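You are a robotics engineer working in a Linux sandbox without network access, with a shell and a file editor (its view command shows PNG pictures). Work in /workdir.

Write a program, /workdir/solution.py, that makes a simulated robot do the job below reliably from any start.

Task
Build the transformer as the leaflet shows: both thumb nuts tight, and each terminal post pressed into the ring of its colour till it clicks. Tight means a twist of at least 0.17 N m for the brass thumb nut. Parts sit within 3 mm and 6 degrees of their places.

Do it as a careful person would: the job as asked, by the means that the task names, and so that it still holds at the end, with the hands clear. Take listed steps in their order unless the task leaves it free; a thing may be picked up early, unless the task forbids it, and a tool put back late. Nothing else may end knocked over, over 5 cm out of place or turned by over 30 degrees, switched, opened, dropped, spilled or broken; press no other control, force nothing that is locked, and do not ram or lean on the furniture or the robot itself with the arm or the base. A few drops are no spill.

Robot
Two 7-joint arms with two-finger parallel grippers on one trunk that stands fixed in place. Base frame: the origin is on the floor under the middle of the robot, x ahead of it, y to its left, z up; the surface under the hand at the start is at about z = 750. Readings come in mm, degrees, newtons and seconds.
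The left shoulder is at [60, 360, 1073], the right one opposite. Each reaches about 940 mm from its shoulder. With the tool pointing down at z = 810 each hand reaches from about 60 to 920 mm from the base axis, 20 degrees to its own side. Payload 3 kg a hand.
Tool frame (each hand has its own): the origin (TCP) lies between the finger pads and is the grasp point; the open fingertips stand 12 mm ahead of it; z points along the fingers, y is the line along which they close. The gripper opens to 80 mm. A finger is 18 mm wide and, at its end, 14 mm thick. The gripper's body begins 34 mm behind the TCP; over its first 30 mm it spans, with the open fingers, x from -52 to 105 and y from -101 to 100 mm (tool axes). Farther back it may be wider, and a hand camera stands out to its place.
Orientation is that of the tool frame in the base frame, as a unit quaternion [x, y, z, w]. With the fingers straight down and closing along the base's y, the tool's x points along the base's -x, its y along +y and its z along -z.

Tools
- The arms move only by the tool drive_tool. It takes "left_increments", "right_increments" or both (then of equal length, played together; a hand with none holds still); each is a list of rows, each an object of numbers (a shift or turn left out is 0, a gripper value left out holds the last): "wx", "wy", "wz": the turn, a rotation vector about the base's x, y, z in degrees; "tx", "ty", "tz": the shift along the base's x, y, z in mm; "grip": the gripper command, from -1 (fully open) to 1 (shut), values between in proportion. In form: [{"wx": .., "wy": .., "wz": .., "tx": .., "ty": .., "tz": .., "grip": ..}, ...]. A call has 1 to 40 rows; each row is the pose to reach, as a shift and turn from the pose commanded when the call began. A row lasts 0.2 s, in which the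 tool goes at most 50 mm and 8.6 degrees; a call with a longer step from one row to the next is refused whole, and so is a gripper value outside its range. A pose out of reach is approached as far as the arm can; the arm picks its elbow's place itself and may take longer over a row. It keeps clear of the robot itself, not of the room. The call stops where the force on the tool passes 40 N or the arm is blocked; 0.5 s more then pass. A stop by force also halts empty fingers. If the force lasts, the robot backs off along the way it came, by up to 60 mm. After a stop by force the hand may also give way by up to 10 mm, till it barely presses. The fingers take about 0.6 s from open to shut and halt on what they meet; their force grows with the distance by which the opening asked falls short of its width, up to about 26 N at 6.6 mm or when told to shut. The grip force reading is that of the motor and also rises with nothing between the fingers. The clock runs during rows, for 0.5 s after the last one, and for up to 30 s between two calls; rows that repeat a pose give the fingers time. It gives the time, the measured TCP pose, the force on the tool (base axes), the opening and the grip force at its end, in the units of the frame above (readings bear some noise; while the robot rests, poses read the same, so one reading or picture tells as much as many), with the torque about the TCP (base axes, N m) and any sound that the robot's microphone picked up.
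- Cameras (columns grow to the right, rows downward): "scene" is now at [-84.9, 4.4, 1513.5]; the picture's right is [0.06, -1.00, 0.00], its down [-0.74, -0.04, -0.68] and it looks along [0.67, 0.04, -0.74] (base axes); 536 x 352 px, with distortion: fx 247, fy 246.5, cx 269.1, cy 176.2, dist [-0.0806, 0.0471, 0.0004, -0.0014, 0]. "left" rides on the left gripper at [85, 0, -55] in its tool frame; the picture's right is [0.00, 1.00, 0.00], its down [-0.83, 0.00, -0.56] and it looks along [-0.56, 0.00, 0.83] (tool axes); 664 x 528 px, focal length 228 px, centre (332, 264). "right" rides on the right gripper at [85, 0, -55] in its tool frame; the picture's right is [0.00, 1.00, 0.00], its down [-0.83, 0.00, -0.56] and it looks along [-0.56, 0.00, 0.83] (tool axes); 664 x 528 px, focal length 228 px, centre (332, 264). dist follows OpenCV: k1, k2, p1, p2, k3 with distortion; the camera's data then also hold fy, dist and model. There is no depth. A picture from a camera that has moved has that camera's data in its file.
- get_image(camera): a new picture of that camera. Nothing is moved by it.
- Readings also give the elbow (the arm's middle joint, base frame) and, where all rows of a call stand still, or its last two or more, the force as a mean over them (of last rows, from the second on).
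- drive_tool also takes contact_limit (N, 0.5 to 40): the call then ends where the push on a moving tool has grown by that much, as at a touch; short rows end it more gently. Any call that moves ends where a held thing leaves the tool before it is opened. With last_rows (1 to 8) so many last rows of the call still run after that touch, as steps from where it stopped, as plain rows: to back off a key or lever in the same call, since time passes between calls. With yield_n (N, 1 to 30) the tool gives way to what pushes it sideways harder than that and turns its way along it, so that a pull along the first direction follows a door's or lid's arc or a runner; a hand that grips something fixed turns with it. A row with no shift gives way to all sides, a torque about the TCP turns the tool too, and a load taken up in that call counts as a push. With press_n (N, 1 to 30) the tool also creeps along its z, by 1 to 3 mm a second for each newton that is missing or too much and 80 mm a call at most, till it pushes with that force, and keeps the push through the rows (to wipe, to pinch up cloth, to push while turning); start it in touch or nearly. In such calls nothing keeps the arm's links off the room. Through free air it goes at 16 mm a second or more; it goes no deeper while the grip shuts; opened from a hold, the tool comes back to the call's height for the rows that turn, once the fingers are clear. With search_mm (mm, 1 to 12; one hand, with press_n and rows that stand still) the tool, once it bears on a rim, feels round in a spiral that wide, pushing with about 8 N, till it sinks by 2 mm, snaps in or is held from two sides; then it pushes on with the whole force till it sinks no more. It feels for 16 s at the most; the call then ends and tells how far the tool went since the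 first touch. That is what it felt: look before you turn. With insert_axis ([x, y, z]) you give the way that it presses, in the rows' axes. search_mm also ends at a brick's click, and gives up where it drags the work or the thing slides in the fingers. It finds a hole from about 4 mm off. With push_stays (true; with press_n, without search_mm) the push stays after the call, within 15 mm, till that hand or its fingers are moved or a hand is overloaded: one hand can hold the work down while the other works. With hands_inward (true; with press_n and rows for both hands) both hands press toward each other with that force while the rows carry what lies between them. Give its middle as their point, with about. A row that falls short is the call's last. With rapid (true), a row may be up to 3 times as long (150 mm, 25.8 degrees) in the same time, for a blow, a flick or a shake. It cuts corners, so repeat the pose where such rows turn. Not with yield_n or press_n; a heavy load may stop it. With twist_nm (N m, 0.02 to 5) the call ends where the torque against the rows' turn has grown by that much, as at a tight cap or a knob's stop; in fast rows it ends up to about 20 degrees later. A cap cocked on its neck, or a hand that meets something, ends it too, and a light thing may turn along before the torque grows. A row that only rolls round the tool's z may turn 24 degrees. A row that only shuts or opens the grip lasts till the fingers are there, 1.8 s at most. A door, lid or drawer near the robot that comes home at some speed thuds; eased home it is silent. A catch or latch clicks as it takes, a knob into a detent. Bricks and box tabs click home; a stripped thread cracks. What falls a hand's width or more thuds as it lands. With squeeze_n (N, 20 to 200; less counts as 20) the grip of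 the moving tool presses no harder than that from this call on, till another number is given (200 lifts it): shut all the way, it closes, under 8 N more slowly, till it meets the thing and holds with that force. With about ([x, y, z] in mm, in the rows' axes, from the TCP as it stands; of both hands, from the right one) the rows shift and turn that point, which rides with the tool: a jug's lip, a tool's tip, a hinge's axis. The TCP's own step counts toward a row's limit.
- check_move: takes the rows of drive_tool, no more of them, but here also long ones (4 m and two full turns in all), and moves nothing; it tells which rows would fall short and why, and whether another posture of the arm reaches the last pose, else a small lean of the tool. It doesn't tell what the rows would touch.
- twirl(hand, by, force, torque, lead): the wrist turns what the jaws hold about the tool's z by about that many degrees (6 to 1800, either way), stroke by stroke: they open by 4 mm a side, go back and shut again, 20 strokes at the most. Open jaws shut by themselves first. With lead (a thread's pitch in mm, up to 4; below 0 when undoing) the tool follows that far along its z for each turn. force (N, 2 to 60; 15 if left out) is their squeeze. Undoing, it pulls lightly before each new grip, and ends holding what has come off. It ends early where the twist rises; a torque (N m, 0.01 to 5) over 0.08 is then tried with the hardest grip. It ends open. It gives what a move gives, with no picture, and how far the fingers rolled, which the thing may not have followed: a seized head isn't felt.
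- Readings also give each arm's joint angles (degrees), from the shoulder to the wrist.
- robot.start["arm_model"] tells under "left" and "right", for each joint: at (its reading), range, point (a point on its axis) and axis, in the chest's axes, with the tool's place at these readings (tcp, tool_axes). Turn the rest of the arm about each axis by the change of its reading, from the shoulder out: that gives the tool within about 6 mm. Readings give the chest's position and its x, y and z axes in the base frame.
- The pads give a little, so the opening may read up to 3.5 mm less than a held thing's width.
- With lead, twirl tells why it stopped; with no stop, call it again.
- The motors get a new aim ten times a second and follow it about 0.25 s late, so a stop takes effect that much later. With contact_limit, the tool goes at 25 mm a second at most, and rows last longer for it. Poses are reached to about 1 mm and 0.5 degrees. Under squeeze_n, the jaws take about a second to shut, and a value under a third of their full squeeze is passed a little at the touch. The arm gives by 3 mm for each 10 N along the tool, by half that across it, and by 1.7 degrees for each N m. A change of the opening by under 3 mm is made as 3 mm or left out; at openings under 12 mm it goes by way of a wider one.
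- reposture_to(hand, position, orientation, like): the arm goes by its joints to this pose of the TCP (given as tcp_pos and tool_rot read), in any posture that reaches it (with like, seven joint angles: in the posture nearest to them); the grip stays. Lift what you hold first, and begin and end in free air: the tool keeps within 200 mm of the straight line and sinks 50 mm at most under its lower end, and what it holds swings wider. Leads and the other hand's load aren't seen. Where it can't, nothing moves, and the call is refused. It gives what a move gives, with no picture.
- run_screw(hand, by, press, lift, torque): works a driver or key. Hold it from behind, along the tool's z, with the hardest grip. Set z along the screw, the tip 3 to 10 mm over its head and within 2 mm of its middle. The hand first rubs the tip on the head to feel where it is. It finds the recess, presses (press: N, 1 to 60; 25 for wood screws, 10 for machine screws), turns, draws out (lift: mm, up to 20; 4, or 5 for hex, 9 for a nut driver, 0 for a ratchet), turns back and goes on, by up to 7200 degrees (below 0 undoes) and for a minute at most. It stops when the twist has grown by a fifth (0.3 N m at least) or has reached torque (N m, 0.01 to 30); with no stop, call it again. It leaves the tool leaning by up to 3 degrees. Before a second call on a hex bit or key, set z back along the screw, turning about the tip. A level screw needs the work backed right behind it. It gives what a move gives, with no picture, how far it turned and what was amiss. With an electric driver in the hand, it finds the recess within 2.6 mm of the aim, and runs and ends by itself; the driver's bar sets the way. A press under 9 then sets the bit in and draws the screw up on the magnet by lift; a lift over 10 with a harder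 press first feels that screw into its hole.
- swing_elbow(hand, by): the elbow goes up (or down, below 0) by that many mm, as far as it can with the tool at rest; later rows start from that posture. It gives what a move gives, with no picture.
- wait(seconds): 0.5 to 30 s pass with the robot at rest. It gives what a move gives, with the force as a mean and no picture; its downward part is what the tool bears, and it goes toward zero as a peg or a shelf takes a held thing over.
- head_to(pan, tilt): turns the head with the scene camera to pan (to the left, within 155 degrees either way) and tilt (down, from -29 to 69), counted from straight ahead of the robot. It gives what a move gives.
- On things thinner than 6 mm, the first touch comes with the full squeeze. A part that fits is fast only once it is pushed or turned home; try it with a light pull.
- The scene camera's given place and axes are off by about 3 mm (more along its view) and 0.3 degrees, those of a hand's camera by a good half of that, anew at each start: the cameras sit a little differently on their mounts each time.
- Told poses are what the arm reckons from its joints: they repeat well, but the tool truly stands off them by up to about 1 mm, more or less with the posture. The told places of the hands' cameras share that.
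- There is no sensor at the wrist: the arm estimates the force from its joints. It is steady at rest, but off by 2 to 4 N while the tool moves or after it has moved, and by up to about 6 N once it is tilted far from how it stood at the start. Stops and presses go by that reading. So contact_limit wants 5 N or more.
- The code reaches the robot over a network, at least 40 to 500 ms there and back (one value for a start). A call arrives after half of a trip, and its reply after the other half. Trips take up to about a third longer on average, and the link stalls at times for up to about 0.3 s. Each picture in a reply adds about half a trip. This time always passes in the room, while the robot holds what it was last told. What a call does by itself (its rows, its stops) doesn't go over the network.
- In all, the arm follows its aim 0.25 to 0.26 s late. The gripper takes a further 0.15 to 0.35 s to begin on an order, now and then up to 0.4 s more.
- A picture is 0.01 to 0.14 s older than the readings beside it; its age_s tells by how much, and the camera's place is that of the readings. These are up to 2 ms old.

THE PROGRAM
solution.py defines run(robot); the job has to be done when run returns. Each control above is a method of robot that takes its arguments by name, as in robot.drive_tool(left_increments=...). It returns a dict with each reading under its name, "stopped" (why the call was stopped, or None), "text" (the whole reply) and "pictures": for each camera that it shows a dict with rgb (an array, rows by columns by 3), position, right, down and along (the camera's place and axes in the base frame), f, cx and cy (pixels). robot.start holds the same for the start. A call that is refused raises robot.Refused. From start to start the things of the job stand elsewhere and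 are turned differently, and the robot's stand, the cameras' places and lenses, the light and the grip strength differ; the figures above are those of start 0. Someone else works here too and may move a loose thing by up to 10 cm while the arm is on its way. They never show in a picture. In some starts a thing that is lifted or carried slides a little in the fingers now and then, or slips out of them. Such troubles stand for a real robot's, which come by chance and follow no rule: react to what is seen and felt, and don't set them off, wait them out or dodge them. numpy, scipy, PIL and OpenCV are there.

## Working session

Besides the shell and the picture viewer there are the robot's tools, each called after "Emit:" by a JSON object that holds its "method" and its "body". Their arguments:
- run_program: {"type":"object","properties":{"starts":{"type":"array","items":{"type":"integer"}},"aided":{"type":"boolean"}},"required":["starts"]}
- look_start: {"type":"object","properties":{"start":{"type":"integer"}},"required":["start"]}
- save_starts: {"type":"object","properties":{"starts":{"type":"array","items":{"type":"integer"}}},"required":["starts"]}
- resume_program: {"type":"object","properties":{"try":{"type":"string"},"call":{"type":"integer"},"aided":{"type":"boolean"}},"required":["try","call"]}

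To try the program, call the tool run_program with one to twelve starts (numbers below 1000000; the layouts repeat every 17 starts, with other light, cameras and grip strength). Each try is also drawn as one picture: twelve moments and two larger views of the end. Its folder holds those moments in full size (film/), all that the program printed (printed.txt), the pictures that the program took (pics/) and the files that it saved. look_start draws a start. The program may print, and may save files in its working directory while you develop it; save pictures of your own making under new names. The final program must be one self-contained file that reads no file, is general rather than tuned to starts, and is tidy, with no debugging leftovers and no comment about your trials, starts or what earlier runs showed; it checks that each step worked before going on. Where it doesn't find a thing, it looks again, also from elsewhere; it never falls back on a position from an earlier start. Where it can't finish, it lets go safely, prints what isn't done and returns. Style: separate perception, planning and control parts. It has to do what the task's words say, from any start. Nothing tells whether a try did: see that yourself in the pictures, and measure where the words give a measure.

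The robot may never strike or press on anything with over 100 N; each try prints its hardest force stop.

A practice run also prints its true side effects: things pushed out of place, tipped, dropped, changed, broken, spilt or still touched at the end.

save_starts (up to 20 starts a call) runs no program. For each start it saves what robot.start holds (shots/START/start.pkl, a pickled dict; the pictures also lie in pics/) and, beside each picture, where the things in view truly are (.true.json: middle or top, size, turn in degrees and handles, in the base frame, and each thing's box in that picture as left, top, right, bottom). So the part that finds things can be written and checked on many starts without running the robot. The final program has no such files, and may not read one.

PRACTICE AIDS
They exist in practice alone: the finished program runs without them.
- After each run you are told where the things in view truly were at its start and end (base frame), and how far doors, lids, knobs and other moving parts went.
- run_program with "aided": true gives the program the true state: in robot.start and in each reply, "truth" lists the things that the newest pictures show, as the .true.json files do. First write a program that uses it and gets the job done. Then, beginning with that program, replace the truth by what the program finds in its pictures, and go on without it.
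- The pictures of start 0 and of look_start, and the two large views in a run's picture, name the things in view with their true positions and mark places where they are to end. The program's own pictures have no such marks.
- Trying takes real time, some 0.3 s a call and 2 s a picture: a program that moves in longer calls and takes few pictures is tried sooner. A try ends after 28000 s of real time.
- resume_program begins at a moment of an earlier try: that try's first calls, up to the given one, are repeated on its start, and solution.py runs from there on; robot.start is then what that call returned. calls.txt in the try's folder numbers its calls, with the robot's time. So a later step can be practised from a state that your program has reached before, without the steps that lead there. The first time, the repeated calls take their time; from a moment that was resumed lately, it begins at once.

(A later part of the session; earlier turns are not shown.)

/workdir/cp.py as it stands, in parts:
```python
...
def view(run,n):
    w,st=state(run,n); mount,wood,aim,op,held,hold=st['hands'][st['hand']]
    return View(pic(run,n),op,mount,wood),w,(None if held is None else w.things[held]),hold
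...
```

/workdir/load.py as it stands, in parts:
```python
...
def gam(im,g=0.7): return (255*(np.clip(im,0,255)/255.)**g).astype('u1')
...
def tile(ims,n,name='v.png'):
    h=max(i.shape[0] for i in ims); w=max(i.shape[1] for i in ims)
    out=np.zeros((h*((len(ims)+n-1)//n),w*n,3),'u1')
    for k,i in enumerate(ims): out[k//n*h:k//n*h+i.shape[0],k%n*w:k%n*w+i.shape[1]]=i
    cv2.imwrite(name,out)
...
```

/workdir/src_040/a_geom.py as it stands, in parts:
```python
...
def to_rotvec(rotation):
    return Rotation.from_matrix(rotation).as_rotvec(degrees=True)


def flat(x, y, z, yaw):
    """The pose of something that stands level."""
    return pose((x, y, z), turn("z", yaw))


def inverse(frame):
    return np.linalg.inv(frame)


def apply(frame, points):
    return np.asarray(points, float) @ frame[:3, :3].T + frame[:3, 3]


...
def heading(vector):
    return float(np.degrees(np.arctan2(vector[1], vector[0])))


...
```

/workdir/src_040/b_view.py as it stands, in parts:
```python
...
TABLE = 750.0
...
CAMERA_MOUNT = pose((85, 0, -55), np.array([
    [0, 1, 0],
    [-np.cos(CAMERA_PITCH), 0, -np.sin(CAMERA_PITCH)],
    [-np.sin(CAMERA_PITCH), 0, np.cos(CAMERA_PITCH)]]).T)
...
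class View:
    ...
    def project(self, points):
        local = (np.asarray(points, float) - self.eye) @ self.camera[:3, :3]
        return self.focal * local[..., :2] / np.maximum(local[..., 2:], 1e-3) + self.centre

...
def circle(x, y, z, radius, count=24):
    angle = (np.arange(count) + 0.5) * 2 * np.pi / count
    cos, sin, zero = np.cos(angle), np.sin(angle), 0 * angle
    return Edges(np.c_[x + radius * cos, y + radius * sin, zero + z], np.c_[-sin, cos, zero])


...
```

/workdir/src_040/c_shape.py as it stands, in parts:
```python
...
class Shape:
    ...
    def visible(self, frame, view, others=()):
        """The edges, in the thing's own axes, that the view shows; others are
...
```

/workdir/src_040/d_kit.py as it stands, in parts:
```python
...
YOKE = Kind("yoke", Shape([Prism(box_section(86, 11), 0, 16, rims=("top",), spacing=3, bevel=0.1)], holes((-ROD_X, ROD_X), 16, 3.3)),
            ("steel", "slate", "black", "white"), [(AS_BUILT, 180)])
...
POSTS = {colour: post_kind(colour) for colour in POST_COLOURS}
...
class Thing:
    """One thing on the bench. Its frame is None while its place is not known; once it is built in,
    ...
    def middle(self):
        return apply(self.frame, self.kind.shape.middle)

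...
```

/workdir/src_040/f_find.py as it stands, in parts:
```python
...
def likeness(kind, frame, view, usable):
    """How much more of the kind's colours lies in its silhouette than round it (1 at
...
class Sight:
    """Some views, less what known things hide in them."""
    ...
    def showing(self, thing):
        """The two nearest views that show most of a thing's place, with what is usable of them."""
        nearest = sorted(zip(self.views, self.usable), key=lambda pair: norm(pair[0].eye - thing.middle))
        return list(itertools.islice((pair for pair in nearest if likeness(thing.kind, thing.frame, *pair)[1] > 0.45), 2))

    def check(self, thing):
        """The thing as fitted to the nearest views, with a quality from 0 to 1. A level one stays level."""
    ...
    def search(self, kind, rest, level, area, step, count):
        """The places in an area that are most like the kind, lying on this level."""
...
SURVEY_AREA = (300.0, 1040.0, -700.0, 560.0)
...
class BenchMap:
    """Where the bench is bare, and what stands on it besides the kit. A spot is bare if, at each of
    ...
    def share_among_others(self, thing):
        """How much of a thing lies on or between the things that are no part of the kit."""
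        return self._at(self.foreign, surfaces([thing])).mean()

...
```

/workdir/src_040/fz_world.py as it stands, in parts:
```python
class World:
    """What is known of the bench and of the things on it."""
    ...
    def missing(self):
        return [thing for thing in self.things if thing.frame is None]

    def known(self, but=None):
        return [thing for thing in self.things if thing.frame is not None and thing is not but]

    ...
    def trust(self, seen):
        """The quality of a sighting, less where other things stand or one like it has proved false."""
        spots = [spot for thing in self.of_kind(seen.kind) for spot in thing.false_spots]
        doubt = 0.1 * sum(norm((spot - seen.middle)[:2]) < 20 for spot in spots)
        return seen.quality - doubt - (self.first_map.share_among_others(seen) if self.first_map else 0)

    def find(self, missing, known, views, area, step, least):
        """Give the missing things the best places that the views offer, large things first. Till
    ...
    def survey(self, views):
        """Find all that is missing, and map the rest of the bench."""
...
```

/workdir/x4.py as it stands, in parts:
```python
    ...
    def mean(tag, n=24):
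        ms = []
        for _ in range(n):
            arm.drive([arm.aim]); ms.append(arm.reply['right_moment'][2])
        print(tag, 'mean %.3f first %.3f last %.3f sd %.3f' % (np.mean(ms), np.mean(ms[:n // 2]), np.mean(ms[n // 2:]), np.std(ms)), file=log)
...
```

```bash
cd /workdir && sed -n 1,150p src/b_view.py; cut -c1-200 bench.py | head -40; ls runs/044_start1760/pics | head -14
```

```text
# ----------------------------------------------------------------------------
# Perception: pictures, and the fitting of outlines to them
# ----------------------------------------------------------------------------

TABLE = 750.0
CAMERA_PITCH = np.arctan2(85.0, 125.0)
CAMERA_MOUNT = pose((85, 0, -55), np.array([
    [0, 1, 0],
    [-np.cos(CAMERA_PITCH), 0, -np.sin(CAMERA_PITCH)],
    [-np.sin(CAMERA_PITCH), 0, np.cos(CAMERA_PITCH)]]).T)

# Log red/green, log blue/green and log brightness, each less that of the bench's wood.
TINTS = {
    "wood": (0, 0, -0.05), "pale": (-0.04, -0.06, 0.3), "brown": (0.14, 0.1, -0.4), "slate": (-0.3, 0.37, -0.25),
    "moss": (-0.5, 0.12, -0.15), "copper": (0.27, -0.2, 0.05), "brass": (0.03, -0.46, 0), "steel": (-0.17, 0.26, -0.05),
    "white": (-0.19, 0.24, 0.65), "black": (-0.12, 0.2, -0.7), "red": (0.7, 0.13, -0.2), "yellow": (0, -0.85, 0.1),
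    "green": (-0.75, -0.2, -0.2), "blue": (-0.45, 0.75, -0.05), "sheen": (0.18, 0.02, 0.25), "shade": (0.02, -0.04, -0.65)}
TINT_WEIGHTS, GLARE, DARK, WOOD_SPREAD = np.array([1, 1, 0.3], np.float32), 215, -0.9, 0.12


class View:
    """A hand camera's picture, with the tool pose that it was taken from."""

    def __init__(self, picture, opening, mount=CAMERA_MOUNT, wood=None):
        axes = np.array([picture[k] for k in ("right", "down", "along")], float).T
        told = pose(picture["position"], Rotation.from_matrix(axes).as_matrix())
        self.tool = told @ inverse(CAMERA_MOUNT)
        self.camera = self.tool @ mount
        self.opening = opening
        self.focal = picture["f"]
        self.centre = np.array([picture["cx"], picture["cy"]]) - 0.5
        self.rgb = np.asarray(picture["rgb"], np.float32)
        self.smooth = cv2.GaussianBlur(self.rgb, (0, 0), 0.7)
        self.free = self._free_of_gripper()
        logs = np.log(self.smooth + 4)
        tint = np.dstack([logs[..., 0] - logs[..., 1], logs[..., 2] - logs[..., 1], logs.mean(axis=2)])
        self.wood = self._tint_of_wood(tint, wood)
        self.wooden = (norm(tint[..., :2] - self.wood[:2], axis=2) < WOOD_SPREAD).astype(np.float32)
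        self.extremes = {"brass": self.smooth[..., 1] > GLARE, "dark": tint[..., 2] - self.wood[2] < DARK}
        known = np.array(list(TINTS.values()), np.float32) * TINT_WEIGHTS
        self.labels = np.argmax(((tint - self.wood) * TINT_WEIGHTS) @ known.T - np.sum(known ** 2, axis=1) / 2, axis=2)

    @property
    def eye(self):
        return self.camera[:3, 3]

    def project(self, points):
        local = (np.asarray(points, float) - self.eye) @ self.camera[:3, :3]
        return self.focal * local[..., :2] / np.maximum(local[..., 2:], 1e-3) + self.centre

    def faces(self, points):
        """Which of these points lie ahead of the camera."""
        return (points - self.eye) @ self.camera[:3, 2] > 15

    def on_level(self, pixels, height):
        """Where the rays through these pixels meet a level plane."""
        plane = (np.asarray(pixels, float) - self.centre) / self.focal
        rays = np.concatenate([plane, np.ones_like(plane[..., :1])], -1) @ self.camera[:3, :3].T
        return self.eye + rays * ((height - self.eye[2]) / np.minimum(rays[..., 2:], -1e-3))

    def sample(self, pixels, image=None):
        pixels = np.asarray(pixels, np.float32)
        grid = pixels.reshape(-1, pixels.shape[-2], 2)
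        image = self.smooth if image is None else image
        values = cv2.remap(image, grid[..., 0], grid[..., 1], cv2.INTER_LINEAR)
        return values.reshape(pixels.shape[:-1] + image.shape[2:])

    def shows(self, pixels):
        """Which of these pixels lie in the picture and are not hidden by the hand."""
        return self.sample(pixels, self.free) > 0.99

    def rectified(self, image, grid):
        """An image of this view as it lies on a level grid."""
        steps = np.c_[grid[0, 1] - grid[0, 0], grid[1, 0] - grid[0, 0], grid[0, 0] - self.eye]
        lens = np.array([[self.focal, 0, self.centre[0]], [0, self.focal, self.centre[1]], [0, 0, 1]])
        return cv2.warpPerspective(image, lens @ self.camera[:3, :3].T @ steps, grid.shape[1::-1],
                                   flags=cv2.INTER_LINEAR | cv2.WARP_INVERSE_MAP)

    def nearness(self):
        """An image of 100 mm over the distance of the bench, 0 where the view runs flat."""
        rows, columns = np.indices(self.free.shape)
        ranges = norm(self.on_level(np.dstack([columns, rows]), TABLE) - self.eye, axis=2)
        return np.where(ranges < 3.5 * (self.eye[2] - TABLE), 100 / ranges, 0).astype(np.float32)

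    def coloured(self, colours):
        """An image that is 1 where the picture has one of these colours, else 0. Brass may glare."""
        image = np.array([name in colours for name in TINTS], np.float32)[self.labels]
        return functools.reduce(np.maximum, (self.extremes[name] for name in colours if name in self.extremes), image)

    def _tint_of_wood(self, tint, expected):
        if expected is None:
            pixels = self.project(level_grid(np.arange(400.0, 800, 5), np.arange(-400.0, 350, 5), TABLE))
            return np.median(self.sample(pixels, tint)[self.shows(pixels)], axis=0)
        some = tint[::4, ::4].reshape(-1, 3)
        alike = some[norm((some - expected) * (1, 1, 0.1), axis=1) < 0.07]
        return np.median(alike, axis=0) if len(alike) > 2000 else expected

    def _free_of_gripper(self):
        free = np.zeros(self.rgb.shape[:2], np.float32)
        free[3:-3, 3:-3] = 1
        half = self.opening / 2
        solids = [box_corners((-20, 20), (-105, 105), (-50, -33))]
        for side in (-1, 1):
            pad = box_corners((-9.5, 9.5), (side * (half - 0.5), side * (half + 15)), (-6.5, 12.5))
            root = box_corners((-11, 11), (side * (half + 11), side * (half + 28)), (-36, -24))
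            solids += [pad, np.vstack([pad[(pad[:, 2] < 0) & (abs(pad[:, 1]) > half + 1)]
                                       - (0, side * 6, 0), pad[abs(pad[:, 1]) > half + 1], root])]
        for corners in solids:
            fill_hull(free, self.project(apply(self.tool, corners)), 0)
        return free


def fill_hull(image, pixels, value):
    hull = cv2.convexHull(np.round(8 * np.clip(pixels, -4000, 4000)).astype(np.int32))
    cv2.fillConvexPoly(image, hull, value, shift=3)


class Edges:
    """Points on the edges of a thing, with the direction of the edge at each."""

    def __init__(self, points, tangents):
        self.points = np.asarray(points, float).reshape(-1, 3)
        self.tangents = np.asarray(tangents, float).reshape(-1, 3)

    def __add__(self, other):
        return Edges(np.vstack([self.points, other.points]), np.vstack([self.tangents, other.tangents]))

    def __getitem__(self, chosen):
        return Edges(self.points[chosen], self.tangents[chosen])

    def __len__(self):
        return len(self.points)

    def moved(self, frame):
        return Edges(apply(frame, self.points), self.tangents @ frame[:3, :3].T)


NO_EDGES = Edges([], [])


def line(start, end, count=None):
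    start, end = np.array(start, float), np.array(end, float)
    count = count or max(2, int(norm(end - start) / 1.5))
    share = (np.arange(count)[:, None] + 0.5) / count
    return Edges(start + share * (end - start), np.tile((end - start) / norm(end - start), (count, 1)))


def circle(x, y, z, radius, count=24):
    angle = (np.arange(count) + 0.5) * 2 * np.pi / count
"core-fit benchmark"
from cp import *
import multiprocessing as mp
def truth(start):
    d=json.load(open(f'shots/{start%17}/pics/000_scene.true.json')); t=[t for t in d['things'] if t['name']=='transformer core'][0]
    return flat(*t['centre'][:2],TABLE,wrap(t['yaw']+90,180)-90)
def cases(runs,board=False):
    out=[]
    for run in runs:
        L=open(f'runs/{run}/log.txt').read().split('\n'); S=pickle.load(open(f'runs/{run}/states.pkl','rb'))[0]; T=truth(int(run.split('start')[1]))
        for i,l in enumerate(L):
            m=re.match(r'  #(\d+) image',l)
            if m and (L[i+1].startswith(' core') or L[i+1].startswith(' hold') and L[i+2].startswith(' core')) and not L[i+2].startswith(' core False') :
                n=int(m.group(1)); st=S[n]
                if (st['things'][1][2] is not None)==board and norm(st['things'][0][0][:2,3]-T[:2,3])<7 and not (L[i+1].startswith(' core') and L[i+2].startswith(' core')): out.append((run,n))
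    return out
def one(c):
    run,n=c; v,w,held,hold=view(run,n); T=truth(int(run.split('start')[1])); res=[]
    if held:
        hold=hold_seen(held.kind,hold,v)[0]
    hiding=[(held.kind.shape,v.tool@hold)] if held else []
    rng=np.random.default_rng(n)
    for k in range(2):
        if k: w.move_core(T@flat(*rng.choice([-2.5,2.5],2),0,rng.choice([-1,1])))
        ok=w.follow_core(v,hiding); e=inverse(T)@w.core.frame
        res.append([e[0,3],e[1,3],heading(e[:,0]),w.core.quality])
    return (run,n,held.kind.name if held else '-',np.array(res))
RUNS=['030_start1700','030_start1705','030_start1709','030_start1711','030_start1715','030_start1716','027_start2','027_start13','026_start8','026_start14','025_start3','025_start4','025_start1','028_
def main(runs=RUNS,board=False,show=14):
    C=cases(runs,board); C=[c for c in C if not(c[0]=='030_start1716' and c[1]>420)]
    with mp.Pool(2) as p: R=p.map(one,C,chunksize=4)
    pickle.dump(R,open('bench.pkl','wb'))
    # centre each run on its median to take out rounding of the truth
    for run in runs:
        rr=[r for r in R if r[0]==run]
        if rr:
            m=np.median([r[3][0] for r in rr],axis=0); m[3]=0; m[:2]=np.clip(m[:2],-1,1)
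            for r in rr: r[3][:]-=m
    A=np.array([r[3] for r in R]); bad=np.maximum(abs(A[...,0]),abs(A[...,1])+abs(A[...,2])*1.33)
    for k in range(2): print(len(R),'rms',np.sqrt((A[:,k,:3]**2).mean(0)),'q',A[:,k,3].mean().round(3),np.sort(A[:,k,3])[:4],'>2mm',(bad[:,k]>2).sum(),'>3mm',(bad[:,k]>3).sum())
000_left.json
000_left.png
000_right.json
000_right.png
000_scene.json
000_scene.png
002_left.json
002_left.png
006_right.json
006_right.png
009_left.json
009_left.png
012_left.json
012_left.png
```

```bash
cd /workdir && cut -c1-220 cp.py | head -30; ls runs/044_start1760/pics | sed -n 14,30p | tr '\n' ' '; python3 - <<'E'
import cv2,numpy as np,glob
f=sorted(glob.glob('/workdir/runs/044_start1760/pics/*.png'))
f=[x for x in f if not x.split('/')[-1].startswith('000')]
print(f[2:10])
a=cv2.imread(f[4]); b=cv2.imread(f[8])
cv2.imwrite('/workdir/v.png',np.hstack([a,b])[::-1,::-1])
E
```

```text
from load import *
import os
def pic(run,n):
    "n: number of the call in log.txt"
    imgs=[(int(m.group(1)),m.group(2)) for m in re.finditer(r'#(\d+) image (\w+)',open(f'/workdir/runs/{run}/log.txt').read())]
    fs=[f for f in sorted(glob.glob(f'/workdir/runs/{run}/pics/*.png'),key=lambda f:int(os.path.basename(f).split('_')[0])) if not os.path.basename(f).startswith('000')]
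    if len(fs)!=len(imgs): fs=fs[len(fs)-len(imgs):]
    f=fs[[i for i,_ in imgs].index(n)]
    p=json.load(open(f[:-4]+'.json')); p['rgb']=cv2.imread(f)[:,:,::-1]
    return p
def state(run,n):
    S,bare=pickle.load(open(f'/workdir/runs/{run}/states.pkl','rb')); st=S[n]; w=World()
    for t,(f,r,s,q) in zip(w.things,st['things']): t.frame,t.rest,t.seat,t.quality=f,None if r is None else t.kind.rests[r],s,q
    w.fixtures=[Thing(BLOCK,f,BLOCK.rests[0]) for f in st['fixtures']]
    if bare is not None:
        m=w.bench=BenchMap.__new__(BenchMap); m.grid=area_grid(BENCH_AREA,MAP_STEP,TABLE); m.bare=bare[0] if isinstance(bare,tuple) else bare
        m.room=ndimage.distance_transform_edt(m.bare)*MAP_STEP; w.first_map=m; L=m._leaflets(m.bare)
        m.points=bare[1] if isinstance(bare,tuple) else m._points(np.where(L>0,L,CLUTTER_HEIGHT*(np.maximum.accumulate(m.bare,axis=1)&~m.bare)))
    return w,st
def view(run,n):
    w,st=state(run,n); mount,wood,aim,op,held,hold=st['hands'][st['hand']]
    return View(pic(run,n),op,mount,wood),w,(None if held is None else w.things[held]),hold
def crop(p,box=(150,60,514,400),z=1.5):
    return cv2.resize(gam(p['rgb'][box[1]:box[3],box[0]:box[2],::-1]),None,fx=z,fy=z,interpolation=cv2.INTER_CUBIC)[::-1,::-1]
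if __name__=='__main__':
    ns=sys.argv[2:]; tile([crop(pic(sys.argv[1],int(n)),z=1.2 if len(ns)>4 else 1.7) for n in ns],3 if len(ns)>4 else 2)
012_left.png 014_left.json 014_left.png 017_left.json 017_left.png 020_right.json 020_right.png 023_right.json 023_right.png 025_right.json 025_right.png 028_right.json 028_right.png 032_left.json 032_left.png 034_left.json 034_left.png ['/workdir/runs/044_start1760/pics/009_left.png', '/workdir/runs/044_start1760/pics/012_left.png', '/workdir/runs/044_start1760/pics/014_left.png', '/workdir/runs/044_start1760/pics/017_left.png', '/workdir/runs/044_start1760/pics/020_right.png', '/workdir/runs/044_start1760/pics/023_right.png', '/workdir/runs/044_start1760/pics/025_right.png', '/workdir/runs/044_start1760/pics/028_right.png']
```

View /workdir/v.png

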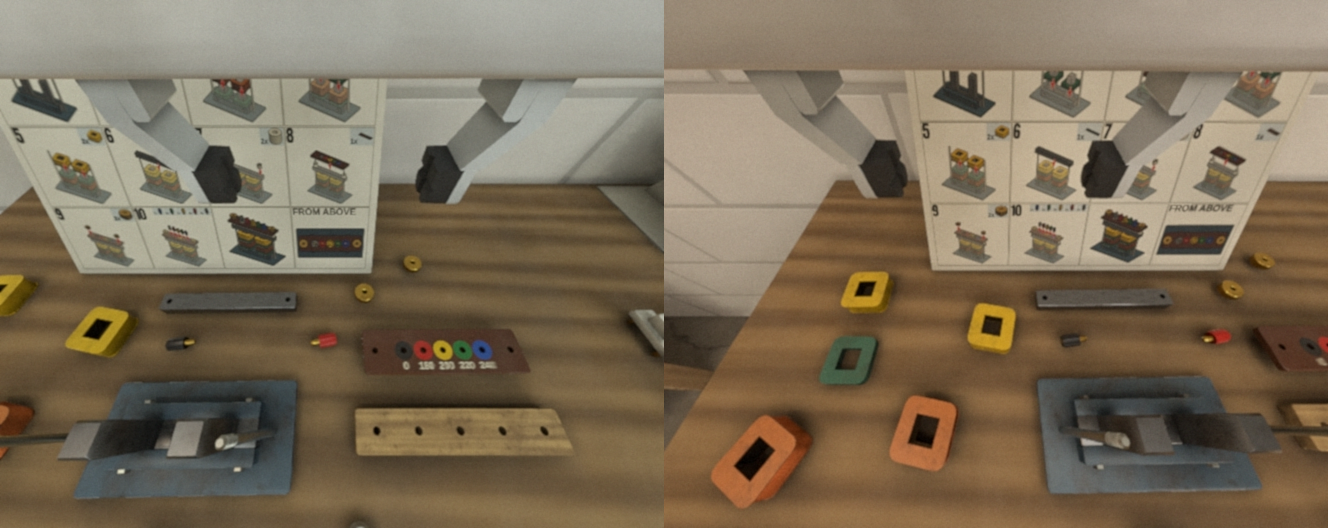

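```bash
cd /workdir && cat > t80.py <<'E'
from cp import *
def survey_views(run):
    ns=[int(m.group(1)) for m in re.finditer(r'#(\d+) image',open(f'runs/{run}/log.txt').read())][2:10]
    return [view(run,n)[0] for n in ns]
if __name__=='__main__':
    vs=survey_views('044_start1760'); w=World()
    w.find(w.missing(), w.known(), vs, SURVEY_AREA, 2.0, 0.45)
    for t in w.things[:4]:
        s=Sight(vs,[w.core] if t is not w.core else [])
        print(t.kind.name,t.quality,t.middle,heading(t.frame[:,0]),[np.round(likeness(t.kind,t.frame,*p),2) for p in s.showing(t)])
    t=w.things[2]; s=Sight(vs,[w.core]); ims=[]
    pal=np.array([(60,110,150),(120,190,220),(40,50,110),(130,90,60),(60,120,60),(40,110,220),(40,200,220),(150,150,150),(255,255,255),(0,0,0),(0,0,255),(0,255,255),(0,255,0),(255,0,0),(160,180,255),(255,0,255)],'u1')
    for v,u in s.showing(t):
        p=v.project(t.middle).astype(int); sl=np.s_[p[1]-30:p[1]+30,p[0]-85:p[0]+85]
        for im in (gam(v.rgb.astype('u1')[...,::-1]),pal[v.labels]):
            im=cv2.resize(im[sl],None,fx=4,fy=4,interpolation=cv2.INTER_NEAREST)
            for q in v.project(apply(t.frame,YOKE.shape.visible(t.frame,v,[]).points)): cv2.circle(im,tuple(np.round((q-p+(85,30)+.5)*4).astype(int)),1,(0,255,0),-1)
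            ims.append(im[::-1,::-1])
    tile(ims,2)
    m=BenchMap(vs,[t for t in w.known() if t.quality>0.6]); print([(t.kind.name,round(m.share_among_others(t),2)) for t in w.known() if m.share_among_others(t)>0])
E
cut -c1-200 load.py | head -20; OMP_NUM_THREADS=1 python3 t80.py
```

```text
import glob,pickle,json,sys
for _f in sorted(glob.glob('/workdir/src/*.py')): exec(compile(open(_f).read(),_f,'exec'))
np.set_printoptions(precision=2,suppress=True,linewidth=160)
def gam(im,g=0.7): return (255*(np.clip(im,0,255)/255.)**g).astype('u1')
def draw(view,edges_list,z=4,pad=15,size=None):
    P=[view.project(e.points) for e in edges_list]; A=np.vstack(P)
    lo=np.maximum(np.floor(A.min(0)-pad),0).astype(int); hi=np.minimum(np.ceil(A.max(0)+pad),[664,528]).astype(int)
    if (hi-lo).min()<5: lo=np.array([0,0]);hi=np.array([664,528])
    if size: z=size/max(hi-lo)
    im=gam(cv2.resize(view.rgb[lo[1]:hi[1],lo[0]:hi[0],::-1],None,fx=z,fy=z,interpolation=cv2.INTER_CUBIC))
    for p,c in zip(P,[(255,0,255),(255,255,0),(0,255,0),(0,0,255)]*9):
        for q in p: cv2.circle(im,tuple(np.clip(np.round(((q-lo+.5)*z-.5)*16),-1e6,1e6).astype(int)),18,c,-1,shift=4)
    return im[::-1,::-1]
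def tile(ims,n,name='v.png'):
    h=max(i.shape[0] for i in ims); w=max(i.shape[1] for i in ims)
    out=np.zeros((h*((len(ims)+n-1)//n),w*n,3),'u1')
    for k,i in enumerate(ims): out[k//n*h:k//n*h+i.shape[0],k%n*w:k%n*w+i.shape[1]]=i
    cv2.imwrite(name,out)
def shots(run):
    return [(c,o['tag'],o['pictures'][c],o['read'][c+'_opening'],o) for c,o in pickle.load(open(f'runs/{run}/shots.pkl','rb'))]
core 0.5859274845747403 [647.68 -30.88 753.2 ] 91.02194300685048 [array([0.62, 0.95]), array([0.85, 0.95])]
board 0.8001787794005939 [ 720.65 -286.7   766.  ] -89.4169430501092 [array([0.87, 1.  ]), array([0.85, 1.  ])]
yoke 0.5225707925034827 [781.93 -29.85 758.  ] 89.6131939242418 [array([0.85, 1.  ]), array([0.51, 1.  ])]
rack 0.9184214686986385 [ 647.27 -285.36  757.  ] 90.06991729761579 [array([0.87, 1.  ]), array([0.88, 1.  ])]
[('core', np.float64(0.91)), ('yoke', np.float64(0.91))]
```

View /workdir/v.png

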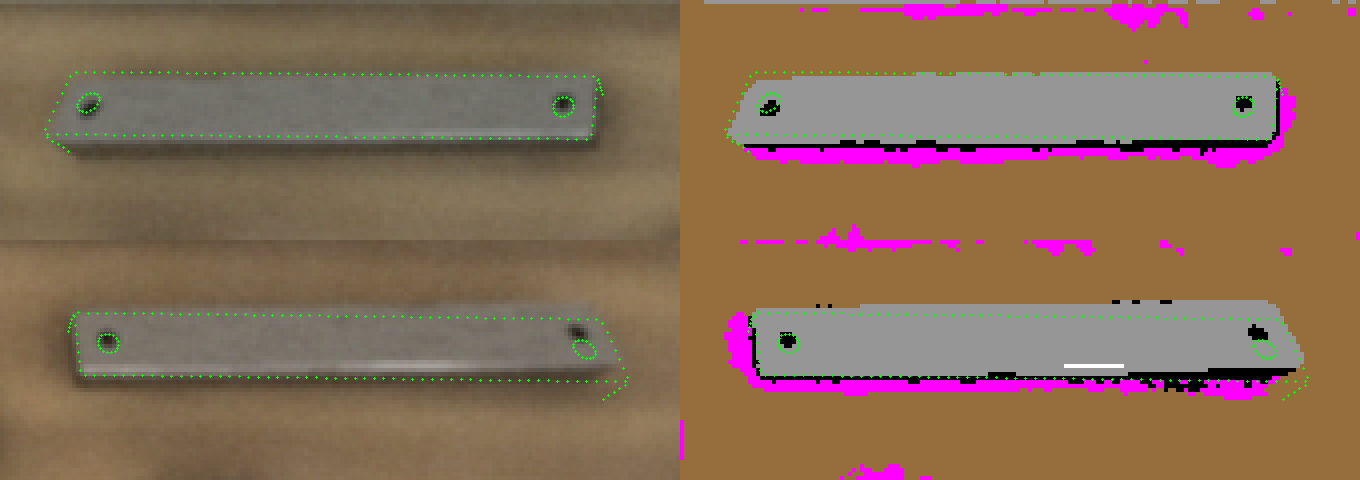

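```bash
cd /workdir && cat src/e_fit.py | head -62; sed -n 1,103p src/c_shape.py | grep -n -A32 "class Prism"
```

```text
def pad_edges(opening):
    """The outline of both dark finger pads, in tool axes."""
    edges = NO_EDGES
    for side in (-1, 1):
        def at(x, depth, z):
            return x, side * (opening / 2 + depth), z
        edges += (line(at(8.6, 9.29, -4.5), at(8.6, 9.29, 8.5), 14) + line(at(7, 7.92, -5.3), at(-7, 7.92, -5.3), 10)
                  + line(at(-8.75, 2.5, -4.99), at(-8.75, 7, -4.99), 6) + line(at(8.6, 2.5, 10.06), at(8.6, 8, 10.06), 6))
    return edges


def calibrate_camera(view):
    """Where the camera truly sits on the hand, from where it sees the finger pads."""
    pads = pad_edges(view.opening).moved(view.tool)
    brightness = np.log(view.smooth.mean(axis=2) + 8)
    pixels, normals = image_normals(view, pads)
    shifts = np.array(list(itertools.product(np.arange(-25.0, 26.0), repeat=2)))[:, None]
    seen = []
    for outline, across in zip(np.split(pixels, 2), np.split(normals, 2)):
        outward = 1.5 * across * np.sign(np.sum((outline - outline.mean(0)) * across, axis=1))[:, None]
        contrast = (view.sample(outline + shifts + outward, brightness)
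                    - view.sample(outline + shifts - outward, brightness))
        seen.append(outline + shifts[np.clip(contrast, -0.5, 0.5).mean(axis=1).argmax()])

    def remounted(error):
        other = copy.copy(view)
        other.camera = view.tool @ nudged(CAMERA_MOUNT, error)
        return other

    rough = least_squares(lambda shift: (remounted(np.r_[shift, 0, 0, 0]).project(pads.points) - np.vstack(seen)).ravel(),
                          np.zeros(3)).x
    rough = np.r_[rough, 0, 0, 0]
    fine, support = fit_edges(lambda error: [(remounted(rough + error), pads)], 6, (10, 10, 10, 0.02, 0.02, 0.3))
    return nudged(CAMERA_MOUNT, rough + fine), support


def likely_poses(edges, frame, view, count=4):
    """The level poses within a few mm and degrees of a frame at which these edges meet the most change of colour."""
    shifts = np.arange(-6, 6.1, 0.75)
    offsets = np.array(list(itertools.product(shifts, shifts, [0], np.arange(-2.4, 2.5, 0.6))))
    turned = {yaw: apply(frame @ flat(0, 0, 0, yaw), edges.points) for yaw in set(offsets[:, 3])}
    pixels = view.project(np.array([turned[yaw] for yaw in offsets[:, 3]]) + (offsets[:, :3] @ frame[:3, :3].T)[:, None])
    across = image_normals(view, edges.moved(frame))[1]
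    one, other = view.sample(pixels + across), view.sample(pixels - across)
    scores = np.minimum(norm(one - other, axis=2) / np.maximum(one.mean(axis=2), 30), 0.4).mean(axis=1)
    for _ in range(count):
        best = offsets[scores.argmax()]
        scores[norm(offsets - best, axis=1) < 2] = 0
        yield frame @ flat(*best)


def fit_level(edges, frame, view):
    """The level pose near a frame at which these edges fit the view best, and how well (0 to 1)."""
    def fitted(start):
        step, support = fit_edges(lambda step: [(view, edges.moved(nudged(start, step)))], 6,
                                  (2, 2, 1, 0.01, 0.01, 0.5), (2, 1.5, 1.5, 1.5))
        return nudged(start, step), support

    if len(edges) < 40:
        return frame, 0.0
    fits = map(fitted, [frame, *likely_poses(edges[::2], frame, view)])
    return max(fits, key=lambda fit: fit[1] - np.dot(distance(fit[0], frame), (0.005, 0.02)))
1:class Prism:
2-    """A convex polygon (anticlockwise) drawn out along z; its rims may be bevelled."""
3-
4-    def __init__(self, polygon, bottom, top, rims=("top", "bottom"), sides=True, spacing=1.5, bevel=0.0):
5-        self.polygon, self.bottom, self.top = np.array(polygon, float), bottom, top
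6-        self.sides, self.spacing = sides, spacing
7-        following = np.roll(self.polygon, -1, axis=0)
8-        along = (following - self.polygon) / norm(following - self.polygon, axis=1, keepdims=True)
9-        self.outward = np.c_[along[:, 1], -along[:, 0], 0 * along[:, 0]]
10-        self.walls = np.sum(self.outward[:, :2] * self.polygon, axis=1)
11-        self.normals, self.offsets = np.vstack([self.outward, UP, -UP]), np.r_[self.walls, top, -bottom]
12-        self.corners = np.vstack([np.c_[self.polygon, np.full(len(along), z)] for z in (bottom, top)])
13-        self.rims = NO_EDGES
14-        for rim in rims:
15-            sign, z = (1, top - bevel) if rim == "top" else (-1, bottom + bevel)
16-            for a, b, outward in zip(self.polygon, following, self.outward):
17-                side = line((*a, z), (*b, z), max(1, round(norm(b - a) / spacing)))
18-                self.rims += side.moved(pose(-bevel * outward))
19-            if bevel:
20-                self.normals = np.vstack([self.normals, (self.outward + sign * UP) / np.sqrt(2)])
21-                self.offsets = np.r_[self.offsets, (self.walls - bevel + sign * z) / np.sqrt(2)]
22-
23-    def edges(self, eye):
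24-        """The rims, and the two sides as they are seen from the eye."""
25-        edges = self.rims
26-        if self.sides:
27-            facing = self.outward @ eye > self.walls
28-            for corner in self.polygon[facing != np.roll(facing, 1)]:
29-                edges += line((*corner, self.bottom + 1), (*corner, self.top - 1),
30-                              max(2, int((self.top - self.bottom) / self.spacing)))
31-        return edges
32-
33-    @functools.cached_property
```

```bash
cd /workdir && cat > t81.py <<'E'
from t80 import *
run=sys.argv[1]
vs=survey_views(run); w=World()
T=json.load(open(f'shots/{int(run.split("start")[1])%17}/pics/000_scene.true.json'))['things']
w.find(w.missing(), w.known(), vs, SURVEY_AREA, 2.0, 0.45)
for v in (vs[0],vs[4]):
    m=inverse(CAMERA_MOUNT)@inverse(v.tool)@v.camera; print('mount',m[:3,3],to_rotvec(m[:3,:3]))
for t in w.things[:3]+w.things[4:6]:
    tr=min(T,key=lambda x:norm(np.array(x['centre'][:2])-t.middle[:2]))
    for i,v in enumerate(vs):
        s=Sight([v],[o for o in w.known(t)]).check(t)
        if s.quality>0 and norm(v.eye-t.middle)<450: print(t.kind.name,i,round(s.quality,2),(s.middle-tr['centre'])[:2],'eye',(v.eye-t.middle).round())
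E
OMP_NUM_THREADS=1 python3 t81.py 044_start1760
```

```text
mount [-0.88 -1.12  1.01] [-0.   -0.   -0.16]
mount [-1.63  1.34  1.54] [ 0.    0.   -0.02]
core 2 0.78 [ 1.73 -0.8 ] eye [  7. 140. 279.]
core 3 0.85 [ 3.3  -0.28] eye [-233.  140.  279.]
core 6 0.79 [-0.56 -0.4 ] eye [   9. -131.  281.]
core 7 0.85 [-0.69 -0.51] eye [-230. -131.  281.]
board 4 0.69 [-1.87 -1.11] eye [-304. -155.  269.]
board 5 0.77 [-0.5  -1.01] eye [ -44. -154.  269.]
board 6 0.81 [-0.62 -0.04] eye [-64. 125. 268.]
board 7 0.77 [-2.57 -0.73] eye [-303.  125.  268.]
yoke 2 0.84 [ 0.69 -0.43] eye [-127.  139.  274.]
yoke 6 0.83 [-3.01 -1.26] eye [-125. -132.  276.]
taped coil 1 0.92 [ 2.46 -0.34] eye [-120.  101.  273.]
taped coil 2 0.89 [ 0.13 -0.14] eye [-140. -168.  272.]
copper coil 0 0.83 [ 4.33 -0.08] eye [-232.  206.  271.]
copper coil 1 0.87 [ 3.08 -0.11] eye [ 29. 205. 271.]
copper coil 2 0.89 [ 0.96 -0.9 ] eye [  8. -65. 270.]
copper coil 3 0.9 [1.33 0.82] eye [-231.  -66.  270.]
```

```bash
cd /workdir && sed -n 158,214p src/b_view.py; sed -n 62,81p src/e_fit.py; grep -n "refine(" src/*.py | cut -c1-170; grep -n -A12 "def refine" src/*.py
```

```text
    na, nb = max(2, int(2 * a / spacing)), max(2, int(2 * b / spacing))
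    return (line((x - a, -half_y, z), (x + a, -half_y, z), na) + line((x + half_x, -b, z), (x + half_x, b, z), nb)
            + line((x + a, half_y, z), (x - a, half_y, z), na) + line((x - half_x, b, z), (x - half_x, -b, z), nb))


def image_normals(view, edges):
    pixels = view.project(edges.points)
    along = view.project(edges.points + 0.2 * edges.tangents) - pixels
    along /= np.maximum(norm(along, axis=1, keepdims=True), 1e-9)
    return pixels, np.c_[along[:, 1], -along[:, 0]]


def find_edges(view, edges, reach):
    """For each edge point, the nearest sharp change of colour across the edge: its
    pixel, the direction across, and how much it is to be trusted (0 to 1)."""
    pixels, normals = image_normals(view, edges)
    offsets = np.arange(-reach - 1.5, reach + 1.51, 0.5)
    profile = view.sample(pixels[:, None] + offsets[:, None] * normals[:, None])
    change = norm(profile[:, 2:] - profile[:, :-2], axis=2)
    offsets, inner = offsets[2:-2], change[:, 1:-1]
    peaks = (inner >= change[:, :-2]) & (inner >= change[:, 2:])
    best = np.argmax(peaks * np.sqrt(inner) * np.exp(-0.5 * (offsets / reach) ** 2), axis=1)
    rows = np.arange(len(best))
    before, at, after = (change[rows, best + k] for k in range(3))
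    fine = 0.25 * (before - after) / np.minimum(before - 2 * at + after, -1e-6)
    found = pixels + (offsets[best] + np.clip(fine, -0.25, 0.25))[:, None] * normals
    level = np.maximum(profile.mean(axis=(1, 2)), 30.0)
    return found, normals, peaks[rows, best] * np.clip((at / level - 0.03) / 0.10, 0, 1)


def fit_edges(predict, count, prior, reaches=(4, 3, 2, 1.5, 1.5)):
    """Adjust `count` numbers, starting at 0, till the predicted edges lie on the pictured
    ones. predict(numbers) gives a list of (view, edges), always of the same points;
    prior is how far each number is expected to be off. Returns the numbers and the
    share of the points that found their edge."""
    numbers, support = np.zeros(count), 0.0
    stiffness = np.diag(1.0 / np.broadcast_to(prior, count) ** 2)
    for reach in reaches:
        found = [find_edges(view, edges, reach) for view, edges in predict(numbers)]
        targets, normals, trust = (np.concatenate(part) for part in zip(*found))

        def misses(values):
            pixels = np.vstack([view.project(edges.points) for view, edges in predict(values)])
            return np.sum((pixels - targets) * normals, axis=1)

        miss = misses(numbers)
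        slope = np.stack([(misses(numbers + 0.01 * unit) - miss) / 0.01 for unit in np.eye(count)], 1)
        step = np.zeros(count)
        for scale in (reach, reach / 2, reach / 3, reach / 3):
            weight = trust / (1 + ((miss + slope @ step) / scale) ** 2) ** 2
            step = -np.linalg.solve(slope.T @ (slope * weight[:, None]) + stiffness,
                                    slope.T @ (weight * miss) + stiffness @ numbers)
        numbers = numbers + step
        support = float(np.mean((trust > 0.25) & (abs(miss + slope @ step) < 0.8)))
    return numbers, support


    return max(fits, key=lambda fit: fit[1] - np.dot(distance(fit[0], frame), (0.005, 0.02)))


def refine(shape, frame, views, prior, others=(), pivot=None, reaches=(3, 2, 1.5)):
    """The pose near `frame` at which the shape fits the views best, and how well (0 to 1).
    prior: the expected errors along and about the axes of `pivot` (else of the frame)."""
    support = 0.0
    for stage in (reaches, reaches[-1:] * 2):
        seen = [(view, shape.visible(frame, view, others)) for view in views]
        seen = [(view, edges) for view, edges in seen if len(edges) >= 8]
        if not seen:
            return frame, 0.0
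        about = frame if pivot is None else pivot
        rest = inverse(about) @ frame
        step, support = fit_edges(
            lambda step: [(view, edges.moved(nudged(about, step) @ rest)) for view, edges in seen], 6, prior, stage)
        frame = nudged(about, step) @ rest
    return frame, support


src/e_fit.py:65:def refine(shape, frame, views, prior, others=(), pivot=None, reaches=(3, 2, 1.5)):
src/f_find.py:88:        frame, support = refine(kind.shape, thing.frame, [view for view, _ in chosen], prior, others, thing.base, (5, 3, 2, 1.5))
src/fz_world.py:180:        fits = [refine(seat.kind.shape, raised(seat.part.frame, height), [view], (0.3, 0.3, 2, 0.2, 0.2, 1), others)
src/fz_world.py:196:    frame, support = refine(kind.shape, view.tool @ hold, [view], (0.3, 0.3, sink, 0.2, swing, 0.3), pivot=pivot)
src/e_fit.py:65:def refine(shape, frame, views, prior, others=(), pivot=None, reaches=(3, 2, 1.5)):
src/e_fit.py-66-    """The pose near `frame` at which the shape fits the views best, and how well (0 to 1).
src/e_fit.py-67-    prior: the expected errors along and about the axes of `pivot` (else of the frame)."""
src/e_fit.py-68-    support = 0.0
src/e_fit.py-69-    for stage in (reaches, reaches[-1:] * 2):
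src/e_fit.py-70-        seen = [(view, shape.visible(frame, view, others)) for view in views]
src/e_fit.py-71-        seen = [(view, edges) for view, edges in seen if len(edges) >= 8]
src/e_fit.py-72-        if not seen:
src/e_fit.py-73-            return frame, 0.0
src/e_fit.py-74-        about = frame if pivot is None else pivot
src/e_fit.py-75-        rest = inverse(about) @ frame
src/e_fit.py-76-        step, support = fit_edges(
src/e_fit.py-77-            lambda step: [(view, edges.moved(nudged(about, step) @ rest)) for view, edges in seen], 6, prior, stage)
```

```bash
cd /workdir && cat > sb.py <<'E'
"survey benchmark"
from t80 import *
import multiprocessing as mp, time
def truths(start):
    T={}
    for f in glob.glob(f'shots/{start%17}/pics/000_*.true.json'):
        for t in json.load(open(f))['things']: T[(t['name'],round(t['centre'][0]),round(t['centre'][1]))]=t
    return list(T.values())
def match(kind,name): return all(x in name for x in kind.name.split())
def one(run):
    t0=time.time(); vs=survey_views(run); w=World(); w.survey(vs); T=truths(int(run.split('start')[1])); out=[]
    for t in w.things:
        c=[norm(np.array(x['centre'][:2])-t.middle[:2]) for x in T if match(t.kind,x['name'])] if t.frame is not None else []
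        out.append((t.kind.name,t.frame is not None,min(c,default=-1),t.quality,w.trust(t) if t.frame is not None else 0))
    return run,out,time.time()-t0
RUNS=sorted(r for r in os.listdir('runs') if r[:3] in ('030','031','034','035','040','044') and os.path.exists(f'runs/{r}/states.pkl') and '#2 image' in open(f'runs/{r}/log.txt').read(3000))
def main(name):
    with mp.Pool(2) as p: R=p.map(one,RUNS,chunksize=1)
    pickle.dump(R,open(f'sb_{name}.pkl','wb')); print(len(R),'runs',np.mean([r[2] for r in R]).round(1),'s')
    Q=collections.defaultdict(list)
    for run,out,_ in R:
        bad=[f'{n} {"MISSING" if not f else f"off{d:.0f}"} q{q:.2f}' for n,f,d,q,tr in out if not f or d>9]
        if bad: print(run,bad)
        for n,f,d,q,tr in out:
            if f and d<=9: Q[n].append((tr,d))
    for n,q in Q.items(): q=np.array(q); print(f'{n:12}',np.sort(q[:,0])[:4],np.median(q[:,0]).round(2),'err',q[:,1].mean().round(1),q[:,1].max().round(1))
if __name__=='__main__': main(sys.argv[1])
E
OMP_NUM_THREADS=1 timeout 570 python3 sb.py base
```

```text
52 runs 8.6 s
031_start1717 ['yellow post MISSING q0.47']
044_start1753 ['yellow post MISSING q0.69']
044_start1759 ['yellow post MISSING q0.00']
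044_start1760 ['yoke MISSING q0.52']
core         [-0.32  0.64  0.65  0.67] 0.8 err 0.9 2.0
board        [0.72 0.76 0.78 0.79] 0.86 err 1.0 2.6
yoke         [0.75 0.76 0.76 0.77] 0.84 err 1.1 2.8
rack         [0.63 0.67 0.71 0.71] 0.87 err -1.0 -1.0
taped coil   [0.69 0.71 0.72 0.72] 0.9 err 1.0 2.9
copper coil  [0.66 0.71 0.71 0.75] 0.86 err 0.9 2.8
spacer       [0.71 0.72 0.72 0.73] 0.86 err 1.0 3.1
sleeve       [0.6  0.64 0.65 0.66] 0.83 err 1.0 2.7
nut          [0.73 0.74 0.75 0.76] 0.85 err 1.1 2.5
black post   [0.55 0.63 0.64 0.65] 0.73 err -1.0 -1.0
red post     [0.61 0.68 0.69 0.7 ] 0.75 err -1.0 -1.0
yellow post  [0.58 0.65 0.66 0.73] 0.83 err -1.0 -1.0
green post   [0.55 0.62 0.63 0.65] 0.74 err 5.0 7.3
blue post    [0.62 0.64 0.66 0.66] 0.72 err -1.0 -1.0
```

```bash
cd /workdir && grep -E "yellow post" runs/044_start1759/log.txt | cut -c1-160 | head; grep -E "yellow post" runs/044_start1753/log.txt | cut -c1-160 | head -5;  grep -E "yellow post" runs/031_start1717/log.txt | cut -c1-160 | head -5; cat > t82.py <<'E'
from t80 import *
pal=np.array([(60,110,150),(120,190,220),(40,50,110),(130,90,60),(60,120,60),(40,110,220),(40,200,220),(150,150,150),(255,255,255),(0,0,0),(0,0,255),(0,255,255),(0,255,0),(255,0,0),(160,180,255),(255,0,255)],'u1')
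ims=[]
for run in ('044_start1759','044_start1753','031_start1717'):
    m=re.findall(r'follow yellow post \d+ True q[\d.]+ \[([^\]]*)\] ([-\d.]+)',open(f'runs/{run}/log.txt').read())[0]
    K=POSTS['yellow']; t=Thing(K,flat(*map(float,m[0].split()),float(m[1]))@K.rests[0].pose,K.rests[0])
    vs=survey_views(run); w=World(); w.survey(vs); s=Sight(vs,w.known())
    print(run,t.middle,'check',s.check(t).quality,[np.round(likeness(K,t.frame,*p),2) for p in s.showing(t)],'foreign',w.first_map.share_among_others(t))
    print([(x.middle.round(),round(x.quality,2)) for x in s.search(K,K.rests[0],TABLE,SURVEY_AREA,2.0,5)])
    for v,u in s.showing(t):
        p=v.project(t.middle).astype(int); sl=np.s_[max(p[1]-30,0):p[1]+30,max(p[0]-35,0):p[0]+35]
        for im in (gam(v.rgb.astype('u1')[...,::-1]),pal[v.labels]):
            ims.append(cv2.resize(im[sl],None,fx=4,fy=4,interpolation=cv2.INTER_NEAREST)[::-1,::-1])
tile(ims,4)
E
OMP_NUM_THREADS=1 python3 t82.py
```

```text
SURVEY yellow post q0.00 missing ['yellow post']
SURVEY yellow post q0.00 missing ['yellow post']
SURVEY yellow post q0.00 missing ['yellow post']
ADVANCE after #515 the yellow post
SURVEY spacer q0.53; yellow post q0.00 missing ['yellow post']
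TROUBLE there is no way to get at a yellow post
 review missing ['yellow post'] 
 review missing ['yellow post'] 
 review missing ['yellow post'] 
ADVANCE after #547 the yellow post
SURVEY yellow post q0.69 missing ['yellow post']
ADVANCE after #512 the yellow post
TAKE right yellow post [ 671.  -202.7  750. ] 55.5 yaw180 l0 s-28 r0 a0 g7 
 follow yellow post 50 True q0.86 [ 671.2 -202.5  750. ] 53.8 rest0
 follow yellow post 50 True q0.88 [488.9  24.2 750. ] 163.9 rest0
SURVEY yellow post q0.47 missing []
ADVANCE after #500 the yellow post
TAKE right yellow post [ 737.7 -513.2  750. ] -175.2 yaw0 l0 s0 r0 a0 g7 
 follow yellow post 50 False q0.47 [ 737.7 -513.2  750. ] -175.2 rest0
 follow yellow post 220 False q0.47 [ 737.7 -513.2  750. ] -175.2 rest0
044_start1759 [ 900.3  -164.4   757.24] check 0.7893812923860533 [array([0.81, 1.  ]), array([0.78, 1.  ])] foreign 0.0
[(array([ 754., -631.,  757.]), 0.27), (array([ 735., -632.,  757.]), 0.31), (array([ 753., -568.,  757.]), 0.44), (array([ 761., -506.,  757.]), np.float64(0.38)), (array([ 735., -567.,  757.]), np.float64(0.36))]
044_start1753 [ 671.2  -202.5   757.24] check 0.8088706844445852 [array([0.89, 1.  ]), array([0.9, 1. ])] foreign 0.0
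[(array([ 570., -630.,  757.]), np.float64(0.69)), (array([ 754., -632.,  757.]), 0.23), (array([ 754., -568.,  757.]), 0.44), (array([ 569., -568.,  757.]), 0.37), (array([ 734., -632.,  757.]), 0.32)]
031_start1717 [783.    72.   757.24] check 0.8263562365302242 [array([0.93, 1.  ]), array([0.88, 1.  ])] foreign 0.0
[(array([ 755., -577.,  757.]), np.float64(0.45)), (array([ 738., -513.,  757.]), 0.47), (array([ 736., -577.,  757.]), np.float64(0.33)), (array([ 571., -575.,  757.]), 0.41), (array([ 755., -450.,  757.]), np.float64(0.33))]
```

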